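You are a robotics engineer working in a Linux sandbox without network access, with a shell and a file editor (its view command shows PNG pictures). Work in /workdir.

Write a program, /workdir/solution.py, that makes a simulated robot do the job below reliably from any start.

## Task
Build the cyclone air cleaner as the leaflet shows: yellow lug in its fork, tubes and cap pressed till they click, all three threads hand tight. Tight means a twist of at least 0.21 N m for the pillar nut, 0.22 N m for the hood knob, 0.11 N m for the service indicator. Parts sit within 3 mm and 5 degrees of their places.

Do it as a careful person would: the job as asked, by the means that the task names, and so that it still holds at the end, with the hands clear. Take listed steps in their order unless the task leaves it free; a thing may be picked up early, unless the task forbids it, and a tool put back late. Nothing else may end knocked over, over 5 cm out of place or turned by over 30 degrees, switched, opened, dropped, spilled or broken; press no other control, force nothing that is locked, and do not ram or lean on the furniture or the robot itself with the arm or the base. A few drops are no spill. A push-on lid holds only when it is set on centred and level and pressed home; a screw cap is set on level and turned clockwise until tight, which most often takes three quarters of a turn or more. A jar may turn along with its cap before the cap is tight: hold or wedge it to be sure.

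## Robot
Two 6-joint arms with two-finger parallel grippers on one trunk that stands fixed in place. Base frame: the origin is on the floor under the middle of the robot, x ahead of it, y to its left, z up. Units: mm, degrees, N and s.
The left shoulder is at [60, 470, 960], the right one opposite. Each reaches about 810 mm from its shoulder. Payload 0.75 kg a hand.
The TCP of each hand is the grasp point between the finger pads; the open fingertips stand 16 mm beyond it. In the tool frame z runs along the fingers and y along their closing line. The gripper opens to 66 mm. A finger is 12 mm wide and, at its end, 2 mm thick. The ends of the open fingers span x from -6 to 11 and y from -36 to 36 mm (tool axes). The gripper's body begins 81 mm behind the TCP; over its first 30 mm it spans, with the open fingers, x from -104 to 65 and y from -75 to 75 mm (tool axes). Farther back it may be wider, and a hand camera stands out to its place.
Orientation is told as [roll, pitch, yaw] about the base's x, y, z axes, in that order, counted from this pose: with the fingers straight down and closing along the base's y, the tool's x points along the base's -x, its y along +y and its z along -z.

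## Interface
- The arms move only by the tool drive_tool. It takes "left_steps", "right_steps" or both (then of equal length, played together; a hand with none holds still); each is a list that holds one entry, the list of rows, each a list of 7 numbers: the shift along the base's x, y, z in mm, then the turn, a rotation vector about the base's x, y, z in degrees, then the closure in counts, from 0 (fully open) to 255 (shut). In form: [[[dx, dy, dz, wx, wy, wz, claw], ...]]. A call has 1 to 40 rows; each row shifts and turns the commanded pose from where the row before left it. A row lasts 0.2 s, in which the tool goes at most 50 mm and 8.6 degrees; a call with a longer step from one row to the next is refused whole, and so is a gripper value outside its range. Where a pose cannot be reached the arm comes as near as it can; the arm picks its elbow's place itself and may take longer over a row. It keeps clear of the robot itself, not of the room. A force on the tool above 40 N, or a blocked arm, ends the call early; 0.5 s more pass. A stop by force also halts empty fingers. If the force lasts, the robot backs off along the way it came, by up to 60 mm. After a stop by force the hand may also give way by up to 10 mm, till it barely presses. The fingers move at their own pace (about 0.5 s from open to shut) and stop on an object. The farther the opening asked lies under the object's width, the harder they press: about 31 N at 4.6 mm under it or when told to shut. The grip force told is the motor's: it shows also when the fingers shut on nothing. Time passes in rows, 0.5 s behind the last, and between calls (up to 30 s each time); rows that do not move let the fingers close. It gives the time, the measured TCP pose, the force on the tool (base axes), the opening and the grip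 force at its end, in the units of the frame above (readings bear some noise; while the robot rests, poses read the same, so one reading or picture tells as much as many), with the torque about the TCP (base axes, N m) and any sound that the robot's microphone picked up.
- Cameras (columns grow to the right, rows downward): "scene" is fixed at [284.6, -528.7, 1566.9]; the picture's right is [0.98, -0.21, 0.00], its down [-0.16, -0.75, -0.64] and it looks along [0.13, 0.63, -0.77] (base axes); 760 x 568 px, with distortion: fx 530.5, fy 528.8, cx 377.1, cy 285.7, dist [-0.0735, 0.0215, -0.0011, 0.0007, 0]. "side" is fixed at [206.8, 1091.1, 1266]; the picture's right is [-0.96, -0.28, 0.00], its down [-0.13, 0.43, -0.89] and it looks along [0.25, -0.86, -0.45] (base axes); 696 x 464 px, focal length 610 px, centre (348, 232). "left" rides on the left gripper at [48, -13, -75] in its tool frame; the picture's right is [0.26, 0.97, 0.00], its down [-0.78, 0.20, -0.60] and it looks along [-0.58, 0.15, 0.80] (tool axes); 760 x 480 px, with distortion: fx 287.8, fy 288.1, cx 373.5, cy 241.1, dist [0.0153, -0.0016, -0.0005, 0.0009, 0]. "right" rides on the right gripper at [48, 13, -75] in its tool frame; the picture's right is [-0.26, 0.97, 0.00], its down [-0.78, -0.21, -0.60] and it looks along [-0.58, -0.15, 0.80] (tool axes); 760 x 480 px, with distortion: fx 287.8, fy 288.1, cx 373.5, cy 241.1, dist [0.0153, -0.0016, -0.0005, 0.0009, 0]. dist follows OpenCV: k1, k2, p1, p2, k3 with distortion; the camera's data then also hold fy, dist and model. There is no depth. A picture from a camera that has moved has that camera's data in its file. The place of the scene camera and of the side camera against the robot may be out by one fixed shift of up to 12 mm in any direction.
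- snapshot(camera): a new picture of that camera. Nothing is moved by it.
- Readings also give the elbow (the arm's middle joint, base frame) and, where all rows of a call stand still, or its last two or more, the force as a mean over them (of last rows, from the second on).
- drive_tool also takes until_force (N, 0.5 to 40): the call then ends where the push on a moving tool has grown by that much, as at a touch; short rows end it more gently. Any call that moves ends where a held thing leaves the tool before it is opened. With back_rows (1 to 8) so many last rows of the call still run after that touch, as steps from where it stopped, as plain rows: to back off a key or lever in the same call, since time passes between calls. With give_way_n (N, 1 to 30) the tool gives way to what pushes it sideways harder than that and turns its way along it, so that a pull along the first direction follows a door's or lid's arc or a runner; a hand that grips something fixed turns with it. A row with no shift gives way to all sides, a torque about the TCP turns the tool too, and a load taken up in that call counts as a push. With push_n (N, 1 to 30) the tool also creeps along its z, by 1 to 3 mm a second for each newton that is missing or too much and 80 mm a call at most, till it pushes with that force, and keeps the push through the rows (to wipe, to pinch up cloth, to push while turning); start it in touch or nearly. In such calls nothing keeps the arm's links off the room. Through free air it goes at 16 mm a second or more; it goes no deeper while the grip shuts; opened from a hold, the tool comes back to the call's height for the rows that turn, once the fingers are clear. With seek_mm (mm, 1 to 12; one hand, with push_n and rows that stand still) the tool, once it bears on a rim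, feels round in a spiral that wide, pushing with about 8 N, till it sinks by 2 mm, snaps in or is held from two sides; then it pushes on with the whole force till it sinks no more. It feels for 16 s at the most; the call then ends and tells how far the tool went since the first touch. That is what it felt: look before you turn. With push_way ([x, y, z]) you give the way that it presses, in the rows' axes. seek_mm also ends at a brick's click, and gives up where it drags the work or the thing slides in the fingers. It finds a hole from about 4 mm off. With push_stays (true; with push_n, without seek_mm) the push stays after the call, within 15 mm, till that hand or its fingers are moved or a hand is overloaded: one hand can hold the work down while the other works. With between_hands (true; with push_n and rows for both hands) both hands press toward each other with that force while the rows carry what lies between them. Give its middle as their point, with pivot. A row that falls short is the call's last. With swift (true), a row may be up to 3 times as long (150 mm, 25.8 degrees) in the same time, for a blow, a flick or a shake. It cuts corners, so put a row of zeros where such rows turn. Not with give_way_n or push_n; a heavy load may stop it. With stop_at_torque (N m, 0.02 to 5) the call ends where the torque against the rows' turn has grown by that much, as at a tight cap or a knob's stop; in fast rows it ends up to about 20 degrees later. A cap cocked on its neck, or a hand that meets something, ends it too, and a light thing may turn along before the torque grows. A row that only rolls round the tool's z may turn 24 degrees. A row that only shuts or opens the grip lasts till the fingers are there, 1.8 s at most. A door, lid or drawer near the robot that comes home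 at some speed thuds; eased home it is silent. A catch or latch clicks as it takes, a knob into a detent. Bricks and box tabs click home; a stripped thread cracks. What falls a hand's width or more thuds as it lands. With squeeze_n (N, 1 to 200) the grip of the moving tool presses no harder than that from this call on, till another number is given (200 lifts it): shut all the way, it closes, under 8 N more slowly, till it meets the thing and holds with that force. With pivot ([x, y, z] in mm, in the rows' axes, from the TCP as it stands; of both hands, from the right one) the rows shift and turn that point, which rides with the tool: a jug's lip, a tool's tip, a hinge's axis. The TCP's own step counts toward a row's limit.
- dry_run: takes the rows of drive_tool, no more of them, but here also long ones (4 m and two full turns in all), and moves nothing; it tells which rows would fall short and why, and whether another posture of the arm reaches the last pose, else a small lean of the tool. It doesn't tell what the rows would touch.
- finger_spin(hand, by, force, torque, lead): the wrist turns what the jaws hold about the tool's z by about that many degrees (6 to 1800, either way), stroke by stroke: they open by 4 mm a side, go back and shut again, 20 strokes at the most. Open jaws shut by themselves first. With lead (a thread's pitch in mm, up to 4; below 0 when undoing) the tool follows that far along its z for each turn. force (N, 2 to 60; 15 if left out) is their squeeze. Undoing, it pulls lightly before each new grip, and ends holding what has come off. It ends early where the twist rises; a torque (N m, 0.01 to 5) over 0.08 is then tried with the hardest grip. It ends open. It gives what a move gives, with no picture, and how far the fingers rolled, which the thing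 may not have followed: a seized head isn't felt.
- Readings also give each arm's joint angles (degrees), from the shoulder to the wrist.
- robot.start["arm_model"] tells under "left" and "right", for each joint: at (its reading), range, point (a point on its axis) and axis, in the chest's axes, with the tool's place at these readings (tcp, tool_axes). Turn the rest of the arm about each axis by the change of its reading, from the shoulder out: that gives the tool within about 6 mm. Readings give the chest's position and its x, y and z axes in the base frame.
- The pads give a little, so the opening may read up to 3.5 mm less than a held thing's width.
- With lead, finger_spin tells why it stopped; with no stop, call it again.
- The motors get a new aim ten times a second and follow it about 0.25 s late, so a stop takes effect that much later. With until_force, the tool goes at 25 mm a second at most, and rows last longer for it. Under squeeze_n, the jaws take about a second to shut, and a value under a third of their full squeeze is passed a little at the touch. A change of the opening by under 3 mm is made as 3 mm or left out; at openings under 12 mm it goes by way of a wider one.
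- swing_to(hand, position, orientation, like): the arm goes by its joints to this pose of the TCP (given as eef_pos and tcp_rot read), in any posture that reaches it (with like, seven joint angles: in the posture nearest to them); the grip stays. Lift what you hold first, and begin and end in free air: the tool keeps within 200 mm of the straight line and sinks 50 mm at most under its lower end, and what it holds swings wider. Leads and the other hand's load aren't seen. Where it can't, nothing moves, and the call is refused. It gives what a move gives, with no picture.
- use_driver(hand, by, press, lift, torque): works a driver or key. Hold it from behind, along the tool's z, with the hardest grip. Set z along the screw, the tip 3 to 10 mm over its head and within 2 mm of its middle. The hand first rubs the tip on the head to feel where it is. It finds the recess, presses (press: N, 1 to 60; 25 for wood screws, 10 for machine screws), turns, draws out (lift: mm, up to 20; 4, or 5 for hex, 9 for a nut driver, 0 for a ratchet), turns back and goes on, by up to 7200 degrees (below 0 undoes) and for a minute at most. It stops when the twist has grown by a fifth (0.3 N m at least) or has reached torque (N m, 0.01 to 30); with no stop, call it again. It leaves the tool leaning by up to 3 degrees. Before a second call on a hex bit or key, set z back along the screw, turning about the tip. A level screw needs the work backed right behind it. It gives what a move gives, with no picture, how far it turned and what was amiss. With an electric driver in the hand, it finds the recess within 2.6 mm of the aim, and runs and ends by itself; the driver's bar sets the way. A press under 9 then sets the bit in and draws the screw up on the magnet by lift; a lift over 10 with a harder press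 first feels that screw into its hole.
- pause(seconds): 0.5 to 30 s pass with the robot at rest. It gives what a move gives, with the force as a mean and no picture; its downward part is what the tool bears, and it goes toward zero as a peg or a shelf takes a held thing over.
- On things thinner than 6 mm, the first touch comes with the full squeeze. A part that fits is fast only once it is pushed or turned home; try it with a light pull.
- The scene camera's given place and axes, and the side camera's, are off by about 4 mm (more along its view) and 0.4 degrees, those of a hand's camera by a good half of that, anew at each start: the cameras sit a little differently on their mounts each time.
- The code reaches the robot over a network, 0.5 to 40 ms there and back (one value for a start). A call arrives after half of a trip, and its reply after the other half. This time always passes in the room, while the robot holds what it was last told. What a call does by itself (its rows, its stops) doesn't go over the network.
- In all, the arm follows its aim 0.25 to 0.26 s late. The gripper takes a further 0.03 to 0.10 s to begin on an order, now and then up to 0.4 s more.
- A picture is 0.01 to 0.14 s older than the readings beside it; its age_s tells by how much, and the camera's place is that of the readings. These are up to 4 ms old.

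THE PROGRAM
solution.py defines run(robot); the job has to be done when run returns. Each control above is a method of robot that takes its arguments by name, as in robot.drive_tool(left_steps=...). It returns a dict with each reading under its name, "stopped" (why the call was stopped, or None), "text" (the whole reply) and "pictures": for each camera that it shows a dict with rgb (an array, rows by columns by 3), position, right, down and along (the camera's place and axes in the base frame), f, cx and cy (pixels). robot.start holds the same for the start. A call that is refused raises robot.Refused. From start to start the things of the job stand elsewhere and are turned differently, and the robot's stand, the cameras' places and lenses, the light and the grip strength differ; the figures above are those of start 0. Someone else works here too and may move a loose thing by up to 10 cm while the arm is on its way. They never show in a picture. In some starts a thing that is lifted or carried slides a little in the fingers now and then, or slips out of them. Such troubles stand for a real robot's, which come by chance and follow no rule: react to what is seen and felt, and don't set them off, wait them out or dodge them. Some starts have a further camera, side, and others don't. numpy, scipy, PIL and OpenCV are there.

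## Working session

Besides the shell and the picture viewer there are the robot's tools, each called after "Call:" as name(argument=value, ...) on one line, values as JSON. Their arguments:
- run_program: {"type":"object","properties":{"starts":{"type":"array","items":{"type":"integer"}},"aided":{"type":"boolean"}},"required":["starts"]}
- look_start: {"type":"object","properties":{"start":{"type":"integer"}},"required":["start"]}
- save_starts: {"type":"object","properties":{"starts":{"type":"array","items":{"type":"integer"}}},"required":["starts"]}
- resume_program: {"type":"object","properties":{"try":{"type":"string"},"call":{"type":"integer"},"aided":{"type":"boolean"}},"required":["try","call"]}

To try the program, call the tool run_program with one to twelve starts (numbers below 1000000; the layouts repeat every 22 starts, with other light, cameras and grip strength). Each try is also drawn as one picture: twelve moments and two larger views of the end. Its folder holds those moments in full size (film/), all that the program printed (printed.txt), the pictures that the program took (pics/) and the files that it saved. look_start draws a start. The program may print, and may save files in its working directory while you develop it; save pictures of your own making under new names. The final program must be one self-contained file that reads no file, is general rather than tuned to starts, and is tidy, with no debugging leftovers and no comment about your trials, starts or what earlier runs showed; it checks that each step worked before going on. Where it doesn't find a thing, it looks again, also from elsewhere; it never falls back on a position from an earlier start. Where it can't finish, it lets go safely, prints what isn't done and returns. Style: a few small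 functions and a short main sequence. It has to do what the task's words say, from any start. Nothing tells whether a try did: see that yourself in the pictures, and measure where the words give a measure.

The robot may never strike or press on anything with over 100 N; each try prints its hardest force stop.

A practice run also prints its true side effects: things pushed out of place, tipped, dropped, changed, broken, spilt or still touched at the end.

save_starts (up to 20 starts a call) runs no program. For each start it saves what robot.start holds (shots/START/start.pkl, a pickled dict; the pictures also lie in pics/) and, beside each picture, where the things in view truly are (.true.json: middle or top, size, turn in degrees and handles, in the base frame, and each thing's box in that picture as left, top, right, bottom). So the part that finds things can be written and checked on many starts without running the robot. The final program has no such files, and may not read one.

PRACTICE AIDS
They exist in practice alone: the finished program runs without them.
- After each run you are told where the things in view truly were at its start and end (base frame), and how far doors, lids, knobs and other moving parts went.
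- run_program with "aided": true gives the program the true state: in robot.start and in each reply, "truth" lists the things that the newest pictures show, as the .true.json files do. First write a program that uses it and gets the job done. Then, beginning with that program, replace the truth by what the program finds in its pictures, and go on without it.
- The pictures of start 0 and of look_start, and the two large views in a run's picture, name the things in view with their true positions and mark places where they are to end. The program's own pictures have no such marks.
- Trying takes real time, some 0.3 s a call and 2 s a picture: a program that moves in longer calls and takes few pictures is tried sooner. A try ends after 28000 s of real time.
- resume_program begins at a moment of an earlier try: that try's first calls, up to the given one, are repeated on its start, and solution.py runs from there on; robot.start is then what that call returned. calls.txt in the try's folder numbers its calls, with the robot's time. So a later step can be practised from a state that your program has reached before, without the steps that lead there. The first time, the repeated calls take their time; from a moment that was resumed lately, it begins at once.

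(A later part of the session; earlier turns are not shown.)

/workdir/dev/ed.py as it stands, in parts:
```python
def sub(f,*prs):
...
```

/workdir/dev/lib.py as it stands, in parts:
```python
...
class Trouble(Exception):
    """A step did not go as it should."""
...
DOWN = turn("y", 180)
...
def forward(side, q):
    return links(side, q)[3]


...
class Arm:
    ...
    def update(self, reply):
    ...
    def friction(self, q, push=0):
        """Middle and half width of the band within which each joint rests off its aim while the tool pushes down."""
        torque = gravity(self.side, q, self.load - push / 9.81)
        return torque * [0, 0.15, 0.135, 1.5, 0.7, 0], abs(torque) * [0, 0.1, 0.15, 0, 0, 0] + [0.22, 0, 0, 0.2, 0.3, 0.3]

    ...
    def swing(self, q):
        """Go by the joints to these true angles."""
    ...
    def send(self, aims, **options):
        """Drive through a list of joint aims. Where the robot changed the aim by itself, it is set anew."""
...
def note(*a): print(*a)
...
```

```bash
cd /workdir/dev; cat src/50_calibrate.py src/55_find.py src/60_bench.py
```

```text
# ---------------------------------------------------------------- self-calibration

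def landmarks(view):
    """Sight lines and descriptors of a picture's distinctive spots, and which of them are green like the bench."""
    sift = cv2.SIFT_create(1500, contrastThreshold=0.008, enable_precise_upscale=True)
    grey = cv2.cvtColor(view.rgb, cv2.COLOR_RGB2GRAY)
    spots, codes = sift.detectAndCompute(grey, cv2.erode(view.free, np.ones((35, 35))))
    pixels = cv2.KeyPoint_convert(spots)
    red, green, blue = sample(cv2.blur(view.rgb, (5, 5)), pixels).T
    return view.rays(pixels), np.sqrt(codes / codes.sum(1, keepdims=True)), (green > 1.2 * red) & (green > blue)


def matches(views):
    """Landmarks seen twice: the two views' numbers, the two sight lines, and whether the spot is green."""
    marks, found = [landmarks(view) for view in views], []
    for i, j in itertools.combinations(range(len(views)), 2):
        (a, codes, green), (b, others, _) = marks[i], marks[j]
        unlike = 1 - codes @ others.T
        partner = unlike.argmin(1)
        best, second = np.partition(unlike, 1, axis=1)[:, :2].T
        normal = np.cross(a @ views[i].pose[:3, :3].T, b[partner] @ views[j].pose[:3, :3].T)
        k = np.flatnonzero((best < 0.64 * second) & (unlike.argmin(0)[partner] == np.arange(len(a)))
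                           & (abs(normal @ unit(views[i].eye - views[j].eye)) < 0.2))
        if len(k) >= 15:
            ends = [ray[:, :2] / ray[:, 2:] for ray in (a[k], b[partner[k]])]
            k = k[cv2.findEssentialMat(*ends, np.eye(3), cv2.RANSAC, 0.999, 0.004)[1].ravel() > 0]
        if len(k) >= 12:
            k = k[::len(k) // 100 + 1]
            found.append((np.full(len(k), i), np.full(len(k), j), a[k], b[partner[k]], green[k]))
    return [np.concatenate(column) for column in zip(*found)]


def sight_lines(views, pairs):
    """For each landmark: its slopes by the arms' errors, the pixels by which its sight lines miss, and its height."""
    first, second, *rays, _ = pairs
    poses, moves = np.array([view.pose[:3] for view in views]), np.array([view.sensitivity() for view in views])
    a, b = (np.einsum("nij,nj->ni", poses[k, :, :3], ray) for k, ray in zip((first, second), rays))
    base, normal = poses[second, :, 3] - poses[first, :, 3], np.cross(a, b)
    across_a, across_b = np.cross(b, base), np.cross(base, a)
    scale = views[0].focal[0] / np.hypot(norm(across_a, axis=1), norm(across_b, axis=1))
    slopes = (np.einsum("ni,nij->nj", np.c_[-normal, np.radians(np.cross(a, across_a))], moves[first])
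              + np.einsum("ni,nij->nj", np.c_[normal, np.radians(np.cross(b, across_b))], moves[second]))
    height = poses[first, 2, 3] - a[:, 2] * (across_a * normal).sum(1) / (normal ** 2).sum(1)
    return slopes * scale[:, None], -scale * (normal * base).sum(1), height


def correct(arms, slopes, offsets, weights, soft):
    """One step in the arms' errors and in any further unknowns; returns the step in the latter."""
    spread = np.r_[np.tile([1.5, 0.5, 0.5, 3, 2, 3, 2.5, 2.5, 2.5, 0.3, 0.3, 0.3], 2), np.full(slopes.shape[1] - 24, 10)]
    drift = np.r_[arms[0].error, arms[1].error, 0 * spread[24:]]
    step = solve(slopes, offsets, weights, np.diag(0.3 / spread ** 2), drift, soft)
    for arm, own in zip(arms, step[:24].reshape(2, 12)):
        arm.error = arm.error + own
    return step[24:]


def calibrate(arms, views, pairs):
    """Find the joint offsets and camera mounts with which all sight lines meet; returns the bench's height."""
    for soft in (12, 6, 3, 1.5, 1, 1):
        slopes, miss, height = sight_lines(views, pairs)
        correct(arms, slopes, miss, 1, soft)
        for view in views:
            view.locate()
    return np.median(height[pairs[-1] & (abs(miss) < 1)])


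def sharpen(arms, views, pairs, parts, level):
    """Refine the calibration on the outlines of parts that stand upright on the bench; returns the bench's height."""
    unknowns = np.eye(1 + 3 * len(parts))
    for reach in (5, 3, 2, 1, 1):
        slopes, miss, _ = sight_lines(views, pairs)
        rows = [(np.c_[slopes, np.zeros((len(miss), len(unknowns)))], miss, np.ones(len(miss)))]
        for (k, part), view in itertools.product(enumerate(parts), views):
            part.pose = shift(*part.pose[:2, 3], level) @ turn("z", bearing(part.pose[:, 0]))
            points, normals, offsets, merit, _ = edges(view, part, parts[:k] + parts[k + 1:], reach)
            own = leverage(points, normals, part.middle)[:, [2, 0, 1, 5]] @ unknowns[[0, 3 * k + 1, 3 * k + 2, 3 * k + 3]]
            rows.append((np.c_[-leverage(points, normals, view.eye) @ view.sensitivity(), own], offsets, merit))
        step = correct(arms, *map(np.concatenate, zip(*rows)), max(1, reach / 2))
        level += step[0]
        for part, (x, y, yaw) in zip(parts, step[1:].reshape(-1, 3)):
            part.pose = moved(part.pose, [x, y, step[0], 0, 0, yaw])
        for view in views:
            view.locate()
    return level


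# ---------------------------------------------------------------- finding parts

CELL, LAYERS = 3, np.array([4, 14, 24, 46, 62, 84])
# The ways in which a part may rest: its tilt and the height of its middle over the bench.
RESTING = {"cap": [(0, 7)], "nut": [(97, 8), (0, 58)], "indicator": [(90, 14), (0, 33), (180, 24)],
           "washer": [(0, 3), (0, 24)], "knob": [(0, 11), (0, 28), (90, 18), (180, 11)],
           "tube": [(90, 13.5), (0, 23), (0, 33), (180, 23)]}


def placed(kind, middle, yaw=0, lean=0):
    part = Part(kind, shift(middle) @ turn("z", yaw) @ turn("y", lean))
    part.pose = part.pose @ shift(0, 0, -part.height / 2)
    return part


def best_views(views, part, others, count=5):
    """The views that show the part largest and least hidden."""
    def worth(view):
        points = part.middle + 0.5 * part.size * grid((-1, 0, 1), (-1, 0, 1), (0.2,))
        far = norm(points - view.eye, axis=1)
        clear = cast(others, view.eye, unit(points - view.eye))[0] > far - 5
        return (view.shows(points) & clear).mean() ** 2 * (view.eye[2] - part.middle[2]) / far.mean() ** 2

    return sorted(views, key=worth, reverse=True)[:count]


def disc(radius):
    return cv2.getStructuringElement(cv2.MORPH_ELLIPSE, (2 * (radius // CELL) + 1,) * 2)


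class Chart:
    """The colours that the views agree on, in level layers over a stretch of the bench."""

    def __init__(self, views, level, low, high):
        self.views, self.level, self.low = views, level, np.array(low)
        self.cells = np.moveaxis(np.mgrid[low[0]:high[0]:CELL, low[1]:high[1]:CELL], 0, -1)
        self.layers = []
        for z in level + LAYERS:
            points = np.dstack([self.cells, np.full(self.cells.shape[:2], z)])
            total, count = 0, 1e-3
            for view in views:
                pixels, drop = view.project(points), view.eye[2] - z
                weight = sample(view.free, pixels) * (drop / norm(points - view.eye, axis=-1)) ** 5 * 300 / drop
                weight = weight[..., None].astype(np.float32)
                total, count = total + weight * view.colours(sample(view.smooth, pixels)), count + weight
            self.layers.append(np.moveaxis(total / count, -1, 0).copy())
        self.bare = cv2.morphologyEx(np.uint8(self.layers[0][GREEN] > 0.5), cv2.MORPH_OPEN, disc(5))
        self.bench = cv2.fillConvexPoly(0 * self.bare, cv2.convexHull(cv2.findNonZero(self.bare)), 1)

    def clutter(self, known):
        """Cells under large things that are no known parts."""
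        covered = self.layers[0][GREEN] < 0.25
        for part in known:
            eyes = np.c_[self.cells.reshape(-1, 2), np.full(covered.size, self.level + 300)]
            covered &= cast([part], eyes, -UP)[1].reshape(covered.shape) == GREEN
        return cv2.morphologyEx(np.uint8(covered), cv2.MORPH_OPEN, disc(48))

    def likeness(self, part):
        """For each cell, how much the chart there looks like this part, which stands over the origin."""
        steps = np.arange(-(part.size // CELL) - 4, part.size // CELL + 5) * CELL
        depth, colour = (v.reshape(len(steps), -1) for v in cast([part], grid(steps, steps, [200]), -UP))
        layer = abs(np.minimum(depth, 200)[..., None] + LAYERS - 195).argmin(-1)
        total, count = 0, 0
        for k, c in {*zip(layer.ravel(), colour.ravel())}:
            inner = (layer == k) & (colour == c)
            if c not in (GREEN, HOLE):
                around = cv2.dilate(np.uint8(inner), np.ones((7, 7))) * (colour == GREEN)
                kernel, share = inner / inner.sum() - 0.6 * around / max(around.sum(), 1), np.sqrt(inner.sum())
                total, count = total + share * cv2.filter2D(self.layers[k][c], -1, kernel), count + share
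        return total / count

    def guesses(self, kind, lean, height, known, count):
        """The likeliest places and turns of a part that rests in one way."""
        yaws = np.arange(0, 360, 15) if lean % 180 or kind in ("rack", "canister", "head") else np.zeros(1)
        maps = np.array([self.likeness(placed(kind, (0, 0, height), yaw, lean)) for yaw in yaws])
        middles = np.dstack([self.cells, np.full(maps.shape[1:], self.level + height)])
        maps *= cv2.dilate(self.bench, disc(6)) * (1 - self.clutter(known) if kind in RESTING else 1)
        for part in known:
            near = norm(middles - part.middle, axis=-1) < part.size
            maps[:, near] *= part.distance(middles[near] + 2 * UP) > -4
        for _ in range(count):
            k, *cell = np.unravel_index(maps.argmax(), maps.shape)
            guess = placed(kind, middles[*cell], yaws[k], lean)
            if maps[k, *cell] < 0.08:
                return
            guess.like = maps[k, *cell]  # DEV
            yield guess
            maps[np.multiply.outer(abs(wrap(yaws - yaws[k])) < 50, norm(middles - guess.middle, axis=-1) < 14)] = 0

    def find(self, kind, known, count=1):
        """The parts of a kind that fit the pictures best and do not overlap known parts."""
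        ways = RESTING.get(kind, [(0, Part(kind, None).height / 2)])
        guesses = [guess for lean, height in ways
                   for guess in self.guesses(kind, lean, height, known, 4 + 4 * count * (lean % 180 > 0))]
        for rack in (part for part in known if part.kind == "rack" and kind in ("tube", "indicator", "nut")):
            guesses += [Part(kind, rack.pose @ shift(x, y, 10)) for x, y in rack.solids[1:9, :2]]
        loose = 25 if kind in RESTING else 1
        spread = (20, 20, 6, loose, loose, 30)
        tried = [fit(guess, best_views(self.views, guess, known), known, spread) for guess in guesses]
        for spare, improve in ((3, True), (0, False)):
            found = []
            for part in sorted(tried, key=lambda part: -part.quality):
                if len(found) < count + spare and part.quality > 0.12 and stands_free(part, known + found, self.level):
                    found.append(part)
            self.rest = [p for p in tried if p not in found and stands_free(p, known + found, self.level)]  # DEV
            if improve:
                tried = [refit(part, best_views(self.views, part, known), known, spread) for part in found]
        return found


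def stands_free(part, others, level):
    """Whether a part can be where it was fitted: on or near the bench, and not inside anything."""
    points = part.outline(part.middle + 500)[0]
    core = np.vstack([points, (points + part.middle) / 2]) if part.kind in ("tube", "knob") else points
    inside = any(norm(part.middle - other.middle) < 10 or (other.distance(core) < -2.5).mean() > 0.08 for other in others)
    return -5 < points[:, 2].min() - level < 34 and not inside


def refit(part, views, others, spread):
    """Fit a part afresh from nearby poses and from those in which it looks much the same, and keep the best."""
    changes = [np.eye(4)]
    if part.kind in ("tube", "knob"):
        changes += [shift(0, 0, part.height + along) @ turn("y", 180) for along in (-3, 3)]
    if part.kind in ("canister", "rack"):
        changes.append(turn("z", 180))
    poses = [part.pose @ change for change in changes]
    if part.kind in RESTING and tilt(part.pose) > 45:
        poses += [moved(part.pose, [0, 0, 0, 0, 0, yaw]) for yaw in (-9, 9)]
    fits = [fit(Part(part.kind, pose), views, others, spread, reaches=(6, 3, 2, 1)) for pose in poses]
    return max(fits, key=lambda fitted: fitted.quality + 0.02 * fitted.pose[2, 2])


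def lug_votes(head, views, others):
    """For each sixth of a turn, how much the views speak for the head's lug being there."""
    spots = apply(head.pose @ turn("z", np.arange(0, 360, 60)), grid((-3, 3), (-74, -78), (17.5,))).reshape(-1, 3)
    votes = 0
    for view in views:
        clear = cast([head, *others], view.eye, unit(spots - view.eye))[0] > norm(spots - view.eye, axis=1) - 2
        yellow = view.colours(sample(view.smooth, view.project(spots)))[:, YELLOW]
        votes = votes + (view.shows(spots) & clear) * (yellow - 0.2)
    return votes.reshape(6, -1).mean(1)


# ---------------------------------------------------------------- the bench: what is where, and how to get around it

CORNERS = (210, -560), (900, 880)
# Survey poses: a point, and the tool's lean, roll and sway there.
SURVEY = {
    "left": [(320, 680, 950, 15, -135, -15), (430, 180, 1090, 15, -135, 25), (300, 540, 1070, 0, -95, 15),
             (470, 470, 1050, -20, -70, 5), (230, 600, 1130, -10, -10, -25), (270, 210, 1070, -10, 25, 10),
             (470, 410, 1020, 30, 90, -25), (560, 280, 1040, 10, 100, -20), (250, 310, 1070, 25, 125, -5),
             (530, 590, 1110, 30, 140, 15)],
    "right": [(460, -410, 1110, -10, 135, 20), (520, -120, 980, 25, 140, -10), (360, -400, 1000, 15, 110, -10),
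              (460, -370, 960, 20, 50, 20), (450, -330, 1110, -5, 40, -20), (240, -360, 1130, 0, -10, 5),
              (440, -160, 1070, 10, -65, 25), (270, -210, 1080, 30, -55, -10), (450, -370, 1020, 25, -135, 25),
              (430, -10, 940, 30, -135, -5)]}


def hand_points(gap):
    """Points on the fingers, and points on the gripper's body and wrist, in the tool frame."""
    fingers = []
    for z in (16, 10, 3, -6, -18, -32, -48, -64):
        low, high, inner, outer = (np.interp(-z, -FINGER[:, 0], column) for column in FINGER[:, 1:].T)
        across = np.array([inner, outer]) + gap / 2
        fingers.append(grid(np.linspace(low, high, 3), np.r_[across, -across], [z]))
    body = [grid(np.linspace(-104, 65, 8), np.linspace(-75, 75, 7), [-81]),
            grid(np.linspace(-112, 65, 5), (-75, 0, 75), (-115, -150)), grid((-35, 35), (-35, 35), (-190, -230))]
    return np.vstack(fingers), np.vstack(body)


def strain(arm, poses):
    """Joint angles for tool poses, and how awkward each posture is: infinitely so where it is out of reach."""
    q, possible = inverse(arm.side, poses)
    cost = (2 * ramp(q[..., 2], 60, 25) ** 2 + (q[..., 3] / 80) ** 2 + 0.3 * (q[..., 5] / 120) ** 2
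            + ramp(q[..., 4], 40, 14) + ramp(q[..., 4], 100, 116))
    return q, np.where(possible, cost, np.inf)


class Bench:
    """Both arms and all that they have seen."""

    def __init__(self, robot):
        self.arms = self.left, self.right = Arm(robot, "left"), Arm(robot, "right")
        self.parts, self.fitted = [], []

    def tour(self):
        views = []
        for arm, other in (self.arms, self.arms[::-1]):
            other.swing(other.home)
            for *point, lean, roll, sway in SURVEY[arm.name]:
                arm.swing(inverse(arm.side, outward(arm.side, point, lean, roll, sway))[0])
                views.append(arm.look())
        return views

    def survey(self):
        views = self.tour()
        pairs, corners = matches(views), CORNERS
        self.level = calibrate(self.arms, views, pairs)
        self.chart = Chart(views, self.level, *corners)
        for kind in SHAPES:
            if kind == "cap":
                self.level = sharpen(self.arms, views, pairs, self.parts, self.level)
                self.chart = Chart(views, self.level, *corners)
            self.parts += self.chart.find(kind, self.parts, 6 if kind == "tube" else 1)
        behind = np.maximum.accumulate(cv2.erode(self.chart.bench, disc(12)), 0)
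        depth = CELL * cv2.distanceTransform(self.chart.clutter(self.parts) * behind, cv2.DIST_L2, 3)
        self.skyline = np.where(depth > 0, np.minimum(6 + 2.2 * depth, 290), 0)

    def part(self, kind):
        return next((part for part in self.parts if part.kind == kind), None)

    def others(self, *parts):
        return [part for part in self.parts if part not in parts]

    def room(self, points, *ignored, limit=50):
        """How far points are from the parts, the clutter and the robot's stand, up to a limit."""
        flat = points.reshape(-1, 3)
        skyline = sample(self.skyline, ((flat[:, :2] - self.chart.low) / CELL)[:, ::-1])
        room = np.where(skyline > 0, (flat[:, 2] - self.level - skyline) / 2, limit).clip(max=limit)
        room = np.minimum(room, np.maximum(flat[:, 0] - 205, flat[:, 2] - 840))
        for part in self.others(*ignored):
            near = np.flatnonzero(((flat - part.middle) ** 2).sum(1) < (part.size + limit) ** 2)
            room[near] = np.minimum(room[near], part.distance(flat[near]))
        return room.reshape(points.shape[:-1])

    def hand_room(self, poses, gap, *ignored):
        """The room that the hand has in each pose, its body being counted as 8 mm larger."""
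        fingers, body = (apply(poses, points) for points in hand_points(gap))
        return np.minimum.reduce([self.room(fingers, *ignored).min(-1), 8 * (fingers[..., 2].min(-1) - self.level),
                                  self.room(body, *ignored).min(-1) - 8, body[..., 2].min(-1) - self.level - 4])

    def travel(self, arm, pose):
        """Swing to a pose, by way of higher ones where something is in the way; the other arm goes home first."""
        other = self.right if arm is self.left else self.left
        if abs(other.q - other.home).max() > 10 and not np.allclose(pose, forward(arm.side, arm.home)):
            self.travel(other, forward(other.side, other.home))
        ends, routes = (arm.q, inverse(arm.side, pose)[0]), []
        for rises in sorted(itertools.product((0, 50, 110, 180, 260), repeat=2), key=sum):
            stops = [ends[0], *(arm.raised(q, rise) for q, rise in zip(ends, rises) if rise), ends[1]]
            poses = forward(arm.side, np.vstack([np.linspace(a, b, int(abs(a - b).max() / 4) + 6)
                                                 for a, b in itertools.pairwise(stops)]))
            room = self.hand_room(poses, arm.gap, arm.held)
            if arm.held:
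                load = apply(poses @ arm.grasp, Part(arm.held.kind, np.eye(4)).outline(np.full(3, 500))[0][::3])
                room = np.minimum.reduce([room, self.room(load, arm.held).min(-1), load[..., 2].min(-1) - self.level])
            away = norm(poses[:, None, :3, 3] - poses[[0, -1], :3, 3], axis=-1)
            wanted = np.minimum(room[[0, -1]] - 4 + 0.15 * away, 28).min(1)
            routes.append(((room - wanted).min(), stops))
            if routes[-1][0] > 0:
                break
        spare, stops = max(routes, key=lambda route: route[0])
        if spare < -18:
            raise Trouble("there is no free way for the arm")
        for q in stops[1:]:
            arm.swing(q)

    def viewpoints(self, arm, part, distance):
        """Tool poses that show a part above the fingers from this far, their costs and their sight lines."""
        turns = grid((-20, 0, 20, 40, 55), range(-150, 151, 30), (-25, 0, 25))
        focus = apply(arm.mount, distance * unit(np.array([0, -0.38, 1])))[0]
        poses = outward(arm.side, part.middle, *turns.T) @ shift(-focus)
        q, cost = strain(arm, poses)
        q, poses, cost = q[cost < 9], poses[cost < 9], cost[cost < 9]
        eyes = (poses @ arm.mount)[:, :3, 3]
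        sight = unit(part.middle - eyes)
        top = part.middle + UP * abs(part.pose[2, 2]) * part.height / 2
        hidden = cast(self.others(part), eyes, unit(top - eyes))[0] < norm(top - eyes, axis=1) - 5
        cost += 4 * hidden + 3 * (1 + sight[:, 2]) + abs(q - arm.q).max(1) / 200
        return poses, np.where(self.hand_room(poses, arm.gap) > 18, cost, np.inf), sight

    def look_at(self, part, count, distance, arm=None):
        """Pictures of a part from several sides, by default with the nearer arm."""
        arm = arm or min(self.arms, key=lambda arm: norm(part.middle - shoulder(arm.side)))
        options = [self.viewpoints(arm, part, distance + more) for more in (0, 60, 140)]
        poses, cost, sight = map(np.concatenate, zip(*[(p, c + 1.5 * k, s) for k, (p, c, s) in enumerate(options)]))
        if not np.isfinite(cost).any():
            raise Trouble(f"the {part.kind} is out of the cameras' reach")
        views = []
        for _ in range(count):
            best = cost.argmin()
            self.travel(arm, poses[best])
            views.append(arm.look())
            cost = cost + 5 * ramp(norm(sight - sight[best], axis=1), 0.8, 0)
        return views

    def search(self, part):
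        """Find a part that is not where it was thought to be: nearby, or else anywhere on the bench."""
        place, reach = part.middle[:2], 125 + part.size
        views = self.look_at(placed("washer", (*place, self.level + 15)), 4, 300)
        found = Chart(views, self.level, place - reach, place + reach).find(part.kind, self.others(part))
        note('SEARCH', [tell(p) for p in found], true(part.kind, part.middle))  # DEV
        if not found or found[0].quality < 0.3:
            for arm in self.arms:
                self.travel(arm, forward(arm.side, arm.home))
            found = Chart(views + self.tour(), self.level, *CORNERS).find(part.kind, self.others(part))
        if not found:
            raise Trouble(f"the {part.kind} is nowhere to be seen")
        part.pose = found[0].pose
```

```bash
cd /workdir/dev; cat src/70_plan.py src/75_handle.py; echo ------; cat dbg.py mk.py e3.py m1.py tr.sh off.py rv.py ed.py
```

```text
# ---------------------------------------------------------------- choosing grips and places

PAD = np.array([3.6, 0, 11])
SPINS = turn("z", np.arange(0, 360, 10))
LEANS = (0, 10, 20, 30, 38, 45, 52, 60, 75, 90, 105, 120, 135)


@dataclass
class Hold:
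    """How a kind of part is gripped: the pads' height for a grip along and across its axis, and its width there."""
    along: float
    across: float
    width: float
    weight: float = 0
    squeeze: float = 200


HOLDS = {"cap": Hold(7.5, 8, 48.6), "indicator": Hold(30, 28, 26), "safety element": Hold(46, 38, 52, 0.04),
         "main element": Hold(74, 77, 34, 0.15), "washer": Hold(0, 0, 30, squeeze=10), "nut": Hold(18, 12, 30, 0.1),
         "head": Hold(72, 72, 26, 0.15), "tube": Hold(34, 32, 27), "hood": Hold(27, 28, 36, 0.08), "knob": Hold(11, 11, 36)}


@dataclass(order=True)
class Move:
    """A way to carry a part: the arm, the tool's pose in the part's frame, and the part's pose at the end."""
    cost: float = np.inf
    arm: Arm = field(default=None, compare=False)
    grip: np.ndarray = field(default=None, compare=False)
    goal: np.ndarray = field(default=None, compare=False)


def pinch(kind, lean):
    """The tool's pose in a part's frame that pinches it across its axis, leaning off the axis by an angle."""
    tips = 0.5 + 5 * (abs(np.sin(np.radians(lean))) + abs(np.cos(np.radians(lean))))
    height = HOLDS[kind].along if abs(lean) < 25 else HOLDS[kind].across
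    return shift(0, 0, max(height, tips)) @ turn("y", lean) @ DOWN @ shift(-PAD)


def grips(part, most):
    """The grips that lean off the part's axis by so much at most; from 90 degrees on, also those from end to end."""
    found = [pinch(part.kind, lean) for lean in sorted({*LEANS, *np.negative(LEANS)}, key=abs) if abs(lean) <= most]
    if most >= 90 and part.kind in ("tube", "indicator", "knob"):
        found += [shift(0, 0, part.height / 2) @ turn("x", side) @ shift(-PAD) for side in (-90, 90)]
    return found


def grip_width(part, grip):
    return part.height if abs(grip[2, 1]) > 0.7 else HOLDS[part.kind].width


def opening(part, grip):
    return min(66, grip_width(part, grip) + 11)


def pose_cost(bench, arm, poses, gap, part, base=0):
    """How awkward or cramped tool poses are; only the easiest are checked for room."""
    cost = strain(arm, poses)[1] + (tilt(poses @ DOWN) / 60) ** 2 + (poses[:, 2, 1] / 0.2) ** 2 + base
    short = np.argsort(cost)[:min(120, (cost < 40).sum())]
    total = np.full(len(poses), np.inf)
    if len(short):
        room = bench.hand_room(poses[short], gap, part)
        total[short] = np.where(room > 0, cost[short] + 6 * np.exp(-np.abs(room) / 3), np.inf)
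    return total


def best_move(bench, arm, part, options, goals, goal_cost=0, above=10, keyed=False):
    """The cheapest way to carry a part to one of the goals, in any turn about its axis unless it is keyed."""
    best = Move()
    for grip in options:
        taking = pose_cost(bench, arm, part.pose @ SPINS @ grip, opening(part, grip), part, 3 * abs(grip[2, 1]))
        if taking.min() + np.min(goal_cost) < best.cost:
            arriving = strain(arm, shift(above * UP) @ goals @ grip)[1] / 2
            putting = pose_cost(bench, arm, goals @ grip, opening(part, grip), part, goal_cost + arriving)
            i, j = [(taking + putting).argmin()] * 2 if keyed else (taking.argmin(), putting.argmin())
            best = min(best, Move(taking[i] + putting[j], arm, SPINS[i] @ grip, goals[j] @ inv(SPINS[i])))
    return best


def free_spots(bench, part, radius):
    """Places on the bench or the rack where a part can be set down within the left arm's reach, and their costs."""
    inner = cv2.erode(bench.chart.bench, disc(int(25 + radius / 2)), borderValue=0)[::6, ::6] > 0
    spots = np.c_[bench.chart.cells[::6, ::6][inner], np.full(inner.sum(), bench.level)]
    flat = [(0, 54, 18)] if part.kind == "hood" else [(0, 84, 18), (0, 32, 18)]
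    spots = np.vstack([spots, apply(bench.part("rack").pose, flat)])
    column, on_rack = spots[:, None] + np.outer((2, 15, 40), UP), spots[:, 2] > bench.level + 9
    room = np.where(on_rack, bench.room(column, part, bench.part("rack"), limit=150).min(1),
                    bench.room(column, part, limit=150).min(1)) - radius
    far = norm((spots - shoulder(bench.left.side))[:, :2], axis=1)
    cost = (on_rack + 2 * ramp(room, 45, 8) + 3 * ramp(far, 500, 590) + 3 * (far > 590)
            + norm(spots - bench.part("canister").middle, axis=1) / 400)
    keep = (room > 8) & (far < 700)
    return spots[keep], cost[keep]


def resting_places(bench, part):
    """Poses in which a part can wait, and how much trouble it would be to go on from each."""
    spots, cost = free_spots(bench, part, part.radius)
    goals = [(shift(spots)[:, None] @ SPINS[::2]).reshape(-1, 4, 4)]
    costs = [np.repeat(cost, len(SPINS[::2])) + 99 * (part.kind == "indicator")]
    if part.kind in ("tube", "nut", "indicator", "knob"):
        lean, height = next(way for way in RESTING[part.kind] if way[0] % 180)
        spots, cost = free_spots(bench, part, part.size)
        lying = (shift(spots)[:, None] @ SPINS[::2] @ placed(part.kind, (0, 0, height), 0, lean).pose).reshape(-1, 4, 4)
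        onward = np.min([strain(arm, lying @ pinch(part.kind, lean))[1] + 4 * (arm is bench.right)
                         for arm in bench.arms for lean in (-52, 45)], 0)
        goals.append(lying)
        costs.append(np.repeat(cost, len(SPINS[::2])) + onward + (2 if part.kind in ("tube", "indicator") else 6))
    return np.concatenate(goals), np.concatenate(costs)


def fitting_move(bench, part, seat, most_lean, above):
    """The best way for the left arm to carry a part over its seat and down onto it."""
    return best_move(bench, bench.left, part, grips(part, most_lean), seat @ SPINS, above=above, keyed=part.kind == "head")


def parking_move(bench, part):
    """The best way to carry a part to where it is easier to take."""
    goals, costs = resting_places(bench, part)
    return min(best_move(bench, arm, part, grips(part, tilt(part.pose) + 62), goals, costs) for arm in bench.arms)


# ---------------------------------------------------------------- taking and putting down

def close_on(arm, part, grip):
    """Put the open fingers around a part and shut them."""
    pose = part.pose @ grip
    arm.grip(opening(part, grip))
    arm.settle(pose @ shift(0, 0, -26), 2.5)
    if part.kind == "washer":
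        arm.settle(shift(3 * UP) @ pose, 1.3, step=10)
        arm.glide(shift(-UP) @ pose)
    else:
        arm.settle(pose, 1.3, step=10)
    arm.grip(0, squeeze_n=HOLDS[part.kind].squeeze)
    note('gap', arm.gap, 'grasp off', between(inv(grip), inv(arm.pose) @ part.pose))  # DEV
    if not -6 < arm.gap - grip_width(part, grip) < 3:
        draw_back(arm, opening(part, grip))
        raise Trouble(f"the {part.kind} is not between the fingers")
    off = between(inv(grip), inv(arm.pose) @ part.pose)
    arm.held, arm.grasp, arm.load = part, moved(inv(grip), off * [1, 0, 1, 0, 1, 0]), HOLDS[part.kind].weight


def draw_back(arm, gap):
    arm.grip(gap)
    arm.held, arm.load = None, 0
    arm.glide(arm.backed_off(arm.pose, 50), 15)
    arm.grip(66)


def let_go(arm):
    arm.held.pose = arm.pose @ arm.grasp
    draw_back(arm, opening(arm.held, inv(arm.grasp)))


def take(bench, part, move):
    """Have a last look at a part from just over it, grip it and lift it."""
    arm = move.arm
    bench.travel(arm, arm.backed_off(part.pose @ move.grip, 35 + part.radius))
    seen = fit(part, [arm.look()], bench.others(part), (20, 20, 1, 2, 2, 30))
    note('hover', tell(seen), 'moved', seen.middle - part.middle, true(part.kind, part.middle))  # DEV
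    if seen.quality < 0.25:
        raise Trouble(f"the {part.kind} has moved")
    part.pose = seen.pose
    close_on(arm, part, move.grip)
    arm.glide(forward(arm.side, arm.raised(arm.q, 50)), 15)


def check_hand(bench, arm, view):
    """See how the part really sits in the fingers: as it was taken, or slid."""
    part = arm.held
    part.pose = view.tool @ arm.grasp
    firm, slid = (fit(part, [view], bench.others(part), spread, view.tool[:3, :3], reaches) for spread, reaches in (
        ((0.7, 0.2, 0.3, 0.2, 0.5, 0.2), (3, 2, 1, 1)), ((4, 0.3, 3, 0.3, 8, 0.3), (8, 5, 3, 2, 1, 1))))
    seen = slid if slid.quality > firm.quality + 0.04 else firm
    note('in hand q %.2f %.2f' % (firm.quality, slid.quality), *[between(arm.grasp, inv(view.tool) @ s.pose) for s in (firm, slid)], tell(seen), true(part.kind, seen.middle))  # DEV
    part.pose, arm.grasp = seen.pose, inv(view.tool) @ seen.pose


def bring(bench, arm, pose):
    """Carry the held part to a little over a pose, and look."""
    bench.travel(arm, forward(arm.side, arm.raised(inverse(arm.side, pose @ inv(arm.grasp))[0], 25)))
    view = arm.look()
    check_hand(bench, arm, view)
    return view


def park(bench, part, move):
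    """Set a part down where it is easier to take."""
    arm = move.arm
    note('PARK', tell(part), arm.name, 'cost %.1f lean %.0f' % (move.cost, tilt(move.grip @ DOWN)), move.goal[:3, 3], 'tilt %.0f' % tilt(move.goal))  # DEV
    take(bench, part, move)
    bring(bench, arm, shift(10 * UP) @ move.goal)
    arm.settle(shift(8 * UP) @ move.goal @ inv(arm.grasp), 2)
    arm.glide(shift(-UP) @ move.goal @ inv(arm.grasp), 4)
    note('  down', between(move.goal, arm.pose @ arm.grasp), arm.force)  # DEV
    let_go(arm)
------


# ---- development aids (not part of the final program)
import pickle, time, traceback
np.set_printoptions(precision=1, suppress=True, linewidth=200)
VIEWS = []; TRUTH = {}
NAMES = {'cleaner canister':'canister','cyclone head':'head','hood knob':'knob','pillar nut':'nut','rain hood':'hood','sealing washer':'washer','service indicator':'indicator','swirl tube':'tube','transit cap':'cap'}
_log = open('trace.txt', 'w', buffering=1)
TEXTS = open('texts.txt', 'w', buffering=1)
def note(*a): print(*a, file=_log)
class Spy:
    STD = ('eef_pos','tcp_rot','wrist_force','moment','finger_gap','grasp_force','joint angles','elbow','mean force','z of')
    def __init__(s, robot): s.r = robot; s.start = robot.start; s.Refused = robot.Refused; s.n = CALL0; s.bench = None
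    def __getattr__(s, name):
        def call(**k):
            if s.bench and name == 'swing_to' and hasattr(s.bench, 'skyline'): STATES[s.n] = state(s.bench)
            s.n += 1
            try: r = getattr(s.r, name)(**k)
            except s.Refused as e: note('#%d' % s.n, name, 'REFUSED', e); raise
            if name == 'snapshot':
                s.truth = r.get('truth'); return r
            h = k.get('hand') or ('left' if 'left_steps' in k else 'right' if 'right_steps' in k else None)
            ex = {a: b for a, b in r.items() if b is not None and not a.endswith(s.STD) and a not in ('text','time','pictures','truth','chest position','chest axes')}
            if h or ex:
                h = h or 'left'; o = {a: b for a, b in k.items() if not a.endswith('steps') and a not in ('hand','position','orientation','like')}
                rows = np.array(k.get(h + '_steps', [[[0] * 7]])[0])
                note('   #%d %.0fs %s %s' % (s.n, r['time'], name[:5], h[0]), *([len(rows), rows[:, :3].sum(0)] if name == 'drive_tool' else []), 'p', np.array(r[h + '_eef_pos']), 'F', np.array(r.get(h + '_mean force', r[h + '_wrist_force'])).round(), 'Mz', r[h + '_moment'][2], 'gap', r[h + '_finger_gap'], o or '', ex or '')
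            if ex or name == 'finger_spin': TEXTS.write('#%d %s\n\n' % (s.n, r['text']))
            return r
        return call
STATES = {}; CALL0 = 0
def state(b):
    return pickle.dumps(dict(arms=[{k: v for k, v in a.__dict__.items() if k not in ('robot', 'reply', 'held')} | {'held': b.parts.index(a.held) if a.held else None} for a in b.arms],
        parts=[p.__dict__ for p in b.parts], fitted=[b.parts.index(p) for p in b.fitted], level=b.level))
def restore(b, st, base, live=True):
    st = pickle.loads(st); b.parts = [Part(p['kind'], p['pose']) for p in st['parts']]
    for p, d in zip(b.parts, st['parts']): p.__dict__.update(d)
    b.fitted = [b.parts[i] for i in st['fitted']]; b.level = st['level']
    for a, d in zip(b.arms, st['arms']):
        a.__dict__.update(d); a.held = None if d['held'] is None else b.parts[d['held']]
    b.chart = Chart.__new__(Chart); b.chart.__dict__.update(base['chart']); b.chart.views = []; b.skyline = base['skyline']
_vi = View.__init__
def _view(self, arm, picture):
    _vi(self, arm, picture); self.n = len(VIEWS)
    VIEWS.append(dict(name=arm.name, read=arm.read, gap=arm.gap, error=arm.error, call=arm.robot.n, truth=arm.robot.truth, state=state(arm.robot.bench) if hasattr(arm.robot.bench, 'skyline') else None,
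        pic=dict(picture, rgb=cv2.imencode('.jpg', picture['rgb'], [cv2.IMWRITE_JPEG_QUALITY, 97, cv2.IMWRITE_JPEG_SAMPLING_FACTOR, cv2.IMWRITE_JPEG_SAMPLING_FACTOR_444])[1])))
    note('   #%d view %d' % (arm.robot.n, self.n))
View.__init__ = _view
def true(kind, near=None):
    T = [t for t in VIEWS[-1]['truth'] or [] if NAMES.get(t['name'], t['name']) == kind]
    if T:
        t = min(T, key=lambda t: norm(np.array(t['centre']) - (0 if near is None else near))); return 'TRUE %s %s yaw %s tilt %s' % (kind, t['centre'], t['yaw'], t['tilt']) + ''.join(' %s=%s' % kv for kv in t.items() if kv[0] not in ('name','centre','size','yaw','tilt','foot_top_z','box'))
    return ''
def tell(p): return '%s %s tilt %.1f yaw %.1f q %.2f' % (p.kind, p.middle, tilt(p.pose), bearing(p.pose[:, 0]), p.quality)
def dump(b):
    base = dict(chart={k: v for k, v in b.chart.__dict__.items() if k in ('level', 'low', 'cells', 'bare', 'bench')}, skyline=b.skyline) if hasattr(b, 'skyline') else None
    pickle.dump(dict(views=VIEWS, states=STATES, base=base), open('log.pkl', 'wb'))
RESUME = None
def start(robot):
    global CALL0
    if RESUME:
        import base64, zlib
        CALL0, st, base = pickle.loads(zlib.decompress(base64.b64decode(RESUME)))
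    spy = Spy(robot); b = spy.bench = Bench(spy)
    if RESUME: restore(b, st, base)
    else:
        b.survey(); note('level %.1f' % b.level, *[a.error for a in b.arms])
        for p in b.parts: note(tell(p))
    return b
def run(robot):
    b = start(robot)
    try: main(b)
    except Exception: note(traceback.format_exc()); print(traceback.format_exc()[-600:])
    dump(b)
"""mk.py main.py [run call]: dev build, optionally with the state to resume from"""
import sys,glob,pickle,zlib,base64
src=''.join(open(f).read() for f in sorted(glob.glob('/workdir/dev/src/*.py')))
open('/workdir/dev/lib.py','w').write(src+'\ndef note(*a): print(*a)\ndef tell(p): return "%s %s tilt %.1f q %.2f"%(p.kind,p.middle,tilt(p.pose),p.quality)\ndef true(*a): return ""\n')
s=src+open('/workdir/dev/dbg.py').read()+'\n'+open('/workdir/dev/'+sys.argv[1]).read()
if len(sys.argv)>2:
    L=pickle.load(open(glob.glob(f'/workdir/runs/{sys.argv[2]}*/log.pkl')[0],'rb'));c=max(k for k in L['states'] if k<=int(sys.argv[3]));print('resume at call',c)
    s+='\nRESUME = %r\n'%base64.b64encode(zlib.compress(pickle.dumps((c,L['states'][c],L['base']))))
open('/workdir/solution.py','w').write(s)
def see(b,p,n=2,d=170,arm=None,spread=(20,20,10,10,10,20)):
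    V=b.look_at(p,n,d,arm);f=fit(p,V,b.others(p),spread);C=b.part('canister');note('SEE',tell(f),'moved',f.middle-p.middle,'in can',(inv(C.pose)@f.pose)[:3,3],true(p.kind,p.middle),true('canister'));p.pose=f.pose
def rel(A,goal,t=''): note('  rel',t,between(goal,A.pose@A.grasp),'F',A.force)
def fetch(b,kind,at,lean=0,part=None,above=20):
    A=b.left;p=part or b.part(kind);C=b.part('canister')
    for _ in range(6):
        try:
            m=fitting_move(b,p,C.pose@shift(at),lean,above)
            if m.cost>12: note('direct',m.cost);park(b,p,parking_move(b,p));continue
            note('FETCH',kind,'%.1f lean %.0f'%(m.cost,tilt(m.grip@DOWN)));take(b,p,m);return m.goal
        except Trouble as e: note('TROUBLE',e);b.search(p)
def push(A,rows=10,**k):
    A.send([A.aim]*rows,**k);A.aim=A.read-A.friction(A.q)[0]
def over(b,g,above):
    A=b.left;v=bring(b,A,shift(0,0,above)@g);C=b.part('canister')
    f=fit(C,[v],b.others(C),(20,20,.3,.1,.1,10));ch=f.pose@inv(C.pose);note('CAN',tell(f),between(C.pose,f.pose),true('canister'))
    for p in [C]+b.fitted: p.pose=ch@p.pose
    g=ch@g;A.settle(shift(0,0,above)@g@inv(A.grasp));rel(A,g);return g
def spin(A,**k):
    p=A.pose;A.update(A.robot.finger_spin(hand=A.name,**k));A.aim=A.read;note('spin',between(p,A.pose),A.gap)
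def lower(A,g,above,step=7,end=-3):
    for z in np.linspace(above,end,int((above-end)/step)+2)[1:]:
        A.glide(shift(0,0,z)@g@inv(A.grasp),4);rel(A,g,round(z))
        if between(g,A.pose@A.grasp)[2]-z>5: note('JAM');break
def snap(b,p,gap,off=0):
    A=b.left;top=p.pose[:3,3]+UP*p.height
    G=shift(top)@SPINS@DOWN@shift(-3.6+off,0,-16);g=G[pose_cost(b,A,G,gap,p).argmin()]
    b.travel(A,shift(0,0,30)@g);A.grip(gap);A.settle(shift(0,0,6)@g);A.glide(shift(0,0,-3)@g,3);note('touch',between(g,A.pose),A.force);A.heard=''
    for F in (10,15,20,25,30):
        A.press(F);note('press',F,between(g,A.pose),A.force,A.heard)
        if A.heard: break
    A.swing(A.q);A.glide(shift(0,0,30)@g);A.grip(66)
def main(b):
    A=b.left;C=b.part('canister');n=b.part('nut');n.pose=C.pose@shift(0,0,96.5);b.fitted.append(n)
    g=over(b,fetch(b,'head',(0,0,78),30,above=131),131);lower(A,g,131,9,-10);let_go(A);H=b.part('head');see(b,H,d=220);b.fitted.append(H)
    z=(inv(C.pose)@H.pose)[2,3]
    for at,t in list(zip(TUBE_HOLES,[p for p in b.parts if p.kind=='tube']))[:3]:
        g=over(b,fetch(b,'tube',(*at,z+36),90,t),17);lower(A,g,17,4);let_go(A);see(b,t,1);b.fitted.append(t)
        snap(b,t,21);see(b,t,2)
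    b.travel(A,forward(A.side,A.home))
#!/bin/bash
# tr.sh run : the trace without routine calls
grep -v '^   #.*gap [0-9.]* *$' /workdir/runs/${1/_/_start}${3-*}/trace.txt | grep -v ' view \|squeeze_n.: [0-9]*} $' | sed 's/  */ /g; s/\[ /[/g; s/\.0\b//g; s/TRUE canister.*//' | cut -c1-${2:-260}
"""offline robot: swings are perfect"""
from rv import *
class OA(lib.Arm):
    def __init__(s): pass
    def swing(s,q): print('swing',s.name,q,lib.forward(s.side,q)[:3,3]);s.read=q-s.offset
def bench(run,call):
    L=load(run);b=lib.Bench.__new__(lib.Bench);b.arms=b.left,b.right=OA(),OA();st=pickle.loads(L['states'][max(k for k in L['states'] if k<=call)])
    b.parts=[Part(p['kind'],p['pose'],p['quality']) for p in st['parts']];b.fitted=[b.parts[i] for i in st['fitted']];b.level=st['level']
    for a,d in zip(b.arms,st['arms']): a.__dict__.update(d);a.held=None if d['held'] is None else b.parts[d['held']]
    b.chart=lib.Chart.__new__(lib.Chart);b.chart.__dict__.update(L['base']['chart']);b.skyline=L['base']['skyline'];return b
"""rv.py run n[:kind[:half]] ... : show logged views (whole, or zoomed on a part with its believed outline)"""
from sv import *
def load(run):
    return pickle.load(open(glob.glob(f'/workdir/runs/{run}*/log.pkl' if '_' not in run else f'/workdir/runs/{run.replace("_","_start")}/log.pkl')[0],'rb'))
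def get(L,n):
    r=L['views'][n];a=FA(r['name']);a.read=r['read'];a.gap=r['gap'];a.error=r['error']
    st=r['state'] or next(x['state'] for x in L['views'] if x['state']);st=pickle.loads(st);d=st['arms'][r['name']=='right'];a.gain=d['gain'];a.error=d['error']
    v=lib.View(a,dict(r['pic'],rgb=cv2.imdecode(r['pic']['rgb'],1)));P=[Part(p['kind'],p['pose'],p['quality']) for p in st['parts']]
    v.held=None
    if d['held'] is not None: v.held=P[d['held']];v.held.pose=v.tool@d['grasp']
    v.truth=r['truth'];v.level=st['level'];return v,P
if __name__=='__main__':
    L=load(sys.argv[1]);ims=[]
    for a in sys.argv[2:]:
        n,*k=a.split(':');v,P=get(L,int(n))
        if not k: ims.append(lab(v.rgb.copy(),a));continue
        p=min([p for p in P if p.kind.startswith(k[0].rstrip('-'))],key=lambda p:norm(p.middle-apply(v.tool,[0,0,30])[0]));h=float(k[1]) if k[1:] else p.size*1.5
        ims.append(lab(zoom(v,p.middle,h) if k[0].endswith('-') else show(p,v,[o for o in P if o is not p],h),a))
    if any(i.shape!=ims[0].shape for i in ims): ims=[cv2.resize(i,(570,360)) if i.shape[1]>500 else cv2.copyMakeBorder(cv2.resize(i,(360,360)),0,0,0,210,0) for i in ims]
    sheet(ims,min(len(ims),2 if ims[0].shape[1]>500 else 3))
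def sub(f,*prs):
    import glob
    f=(glob.glob('/workdir/dev/src/'+f+'*')+[f])[0];s=open(f).read()
    for a,b in zip(prs[::2],prs[1::2]):
        if isinstance(a,tuple):
            assert s.count(a[0])==1,(f,a[0],s.count(a[0]));i=s.index(a[0]);j=s.index(a[1],i) if a[1] else len(s);s=s[:i]+b+s[j:]
        else:
            assert s.count(a)==1,(f,a,s.count(a));s=s.replace(a,b)
    open(f,'w').write(s)
```

```bash
cd /workdir/dev; ls /workdir /workdir/runs /workdir/v; tail -30 /workdir/runs/024*/trace.txt | cut -c1-260
```

```text
/workdir:
dev
pics
runs
shots
solution.py
start0
tr.py
v

/workdir/runs:
003_start0
004_start0
005_start0
006_start0
006_start1
007_start0
008_start0
009_start1
009_start10
009_start11
009_start2
009_start3
009_start4
009_start5
009_start6
009_start7
009_start8
009_start9
010_start12
010_start13
010_start14
010_start15
010_start16
010_start17
010_start18
010_start19
010_start20
010_start21
011_start0
012_start0
013_start0
014_start0
015_start0
015_start1
015_start2
016_start0
017_start0
018_start0
019_start0
020_start0
021_start0
022_start0
023_start0
024_start0
025_start0

/workdir/v:
a.png
b.png
c.png
m0.png
m1.png
Traceback (most recent call last):
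  File "solution.py", line 1242, in run
    try: main(b)
         ~~~~^^^
  File "solution.py", line 1280, in main
    g=over(b,fetch(b,'head',(0,0,78),30,above=131),131);lower(A,g,131,9,-10);let_go(A);H=b.part('head');see(b,H,d=220);b.fitted.append(H)
  File "solution.py", line 1260, in over
    A=b.left;v=bring(b,A,shift(0,0,above)@g);C=b.part('canister')
               ~~~~~^^^^^^^^^^^^^^^^^^^^^^^^
  File "solution.py", line 1155, in bring
    bench.travel(arm, forward(arm.side, arm.raised(inverse(arm.side, pose @ inv(arm.grasp))[0], 25)))
    ~~~~~~~~~~~~^^^^^^^^^^^^^^^^^^^^^^^^^^^^^^^^^^^^^^^^^^^^^^^^^^^^^^^^^^^^^^^^^^^^^^^^^^^^^^^^^^^^^
  File "solution.py", line 929, in travel
    arm.swing(q)
    ~~~~~~~~~^^^
  File "solution.py", line 522, in swing
    self.update(self.robot.swing_to(hand=self.name, position=pose[:3, 3].tolist(), orientation=angles.tolist(),
                ~~~~~~~~~~~~~~~~~~~^^^^^^^^^^^^^^^^^^^^^^^^^^^^^^^^^^^^^^^^^^^^^^^^^^^^^^^^^^^^^^^^^^^^^^^^^^^^
  File "solution.py", line 1188, in call
    try: r = getattr(s.r, name)(**k)
             ~~~~~~~~~~~~~~~~~~^^^^^
Refused: it found no way there; nothing moved
```

View /workdir/start0/pics/000_scene.png

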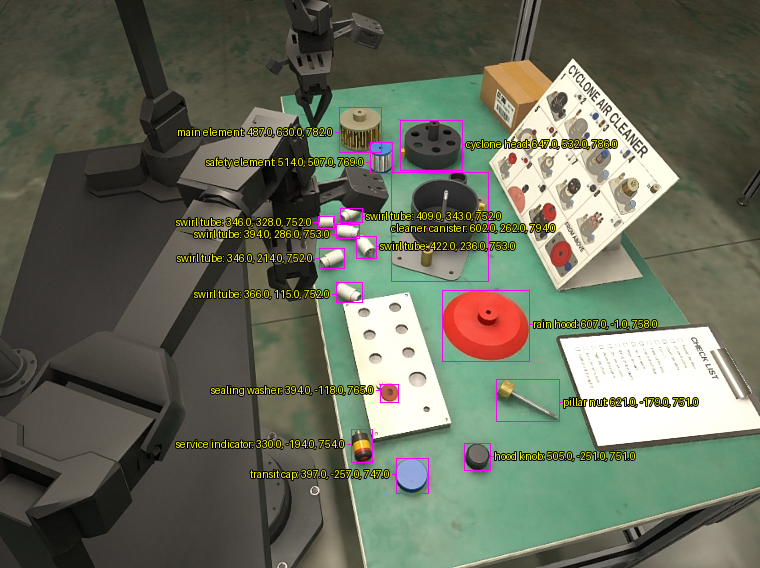

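```bash
cd /workdir/dev; export OMP_NUM_THREADS=1 OPENBLAS_NUM_THREADS=1; python - <<'E'
from ed import sub
sub('40', ('    def swing(self, q):','    def send('), '''    def swing(self, q):
        """Go by the joints to these true angles; a move that is refused is made in halves."""
        aim = q - self.offset - self.friction(q)[0]
        pose = forward(self.side, aim)
        angles = Rotation.from_matrix((pose @ DOWN)[:3, :3]).as_euler("xyz", degrees=True)
        try:
            self.update(self.robot.swing_to(hand=self.name, position=pose[:3, 3].tolist(), orientation=angles.tolist(),
                                            like=np.insert(aim, 2, 0).tolist()))
            self.aim = aim
        except self.robot.Refused as refusal:
            note('refused', self.aim, aim)  # DEV
            if abs(aim - self.aim).max() < 5:
                raise Trouble(f"the {self.name} arm can't get there") from refusal
            self.swing((self.q + q) / 2)
            self.swing(q)

''')
E
cat e3.py m1.py > e.py; python mk.py e.py 022 999
```

```text
resume at call 803
```

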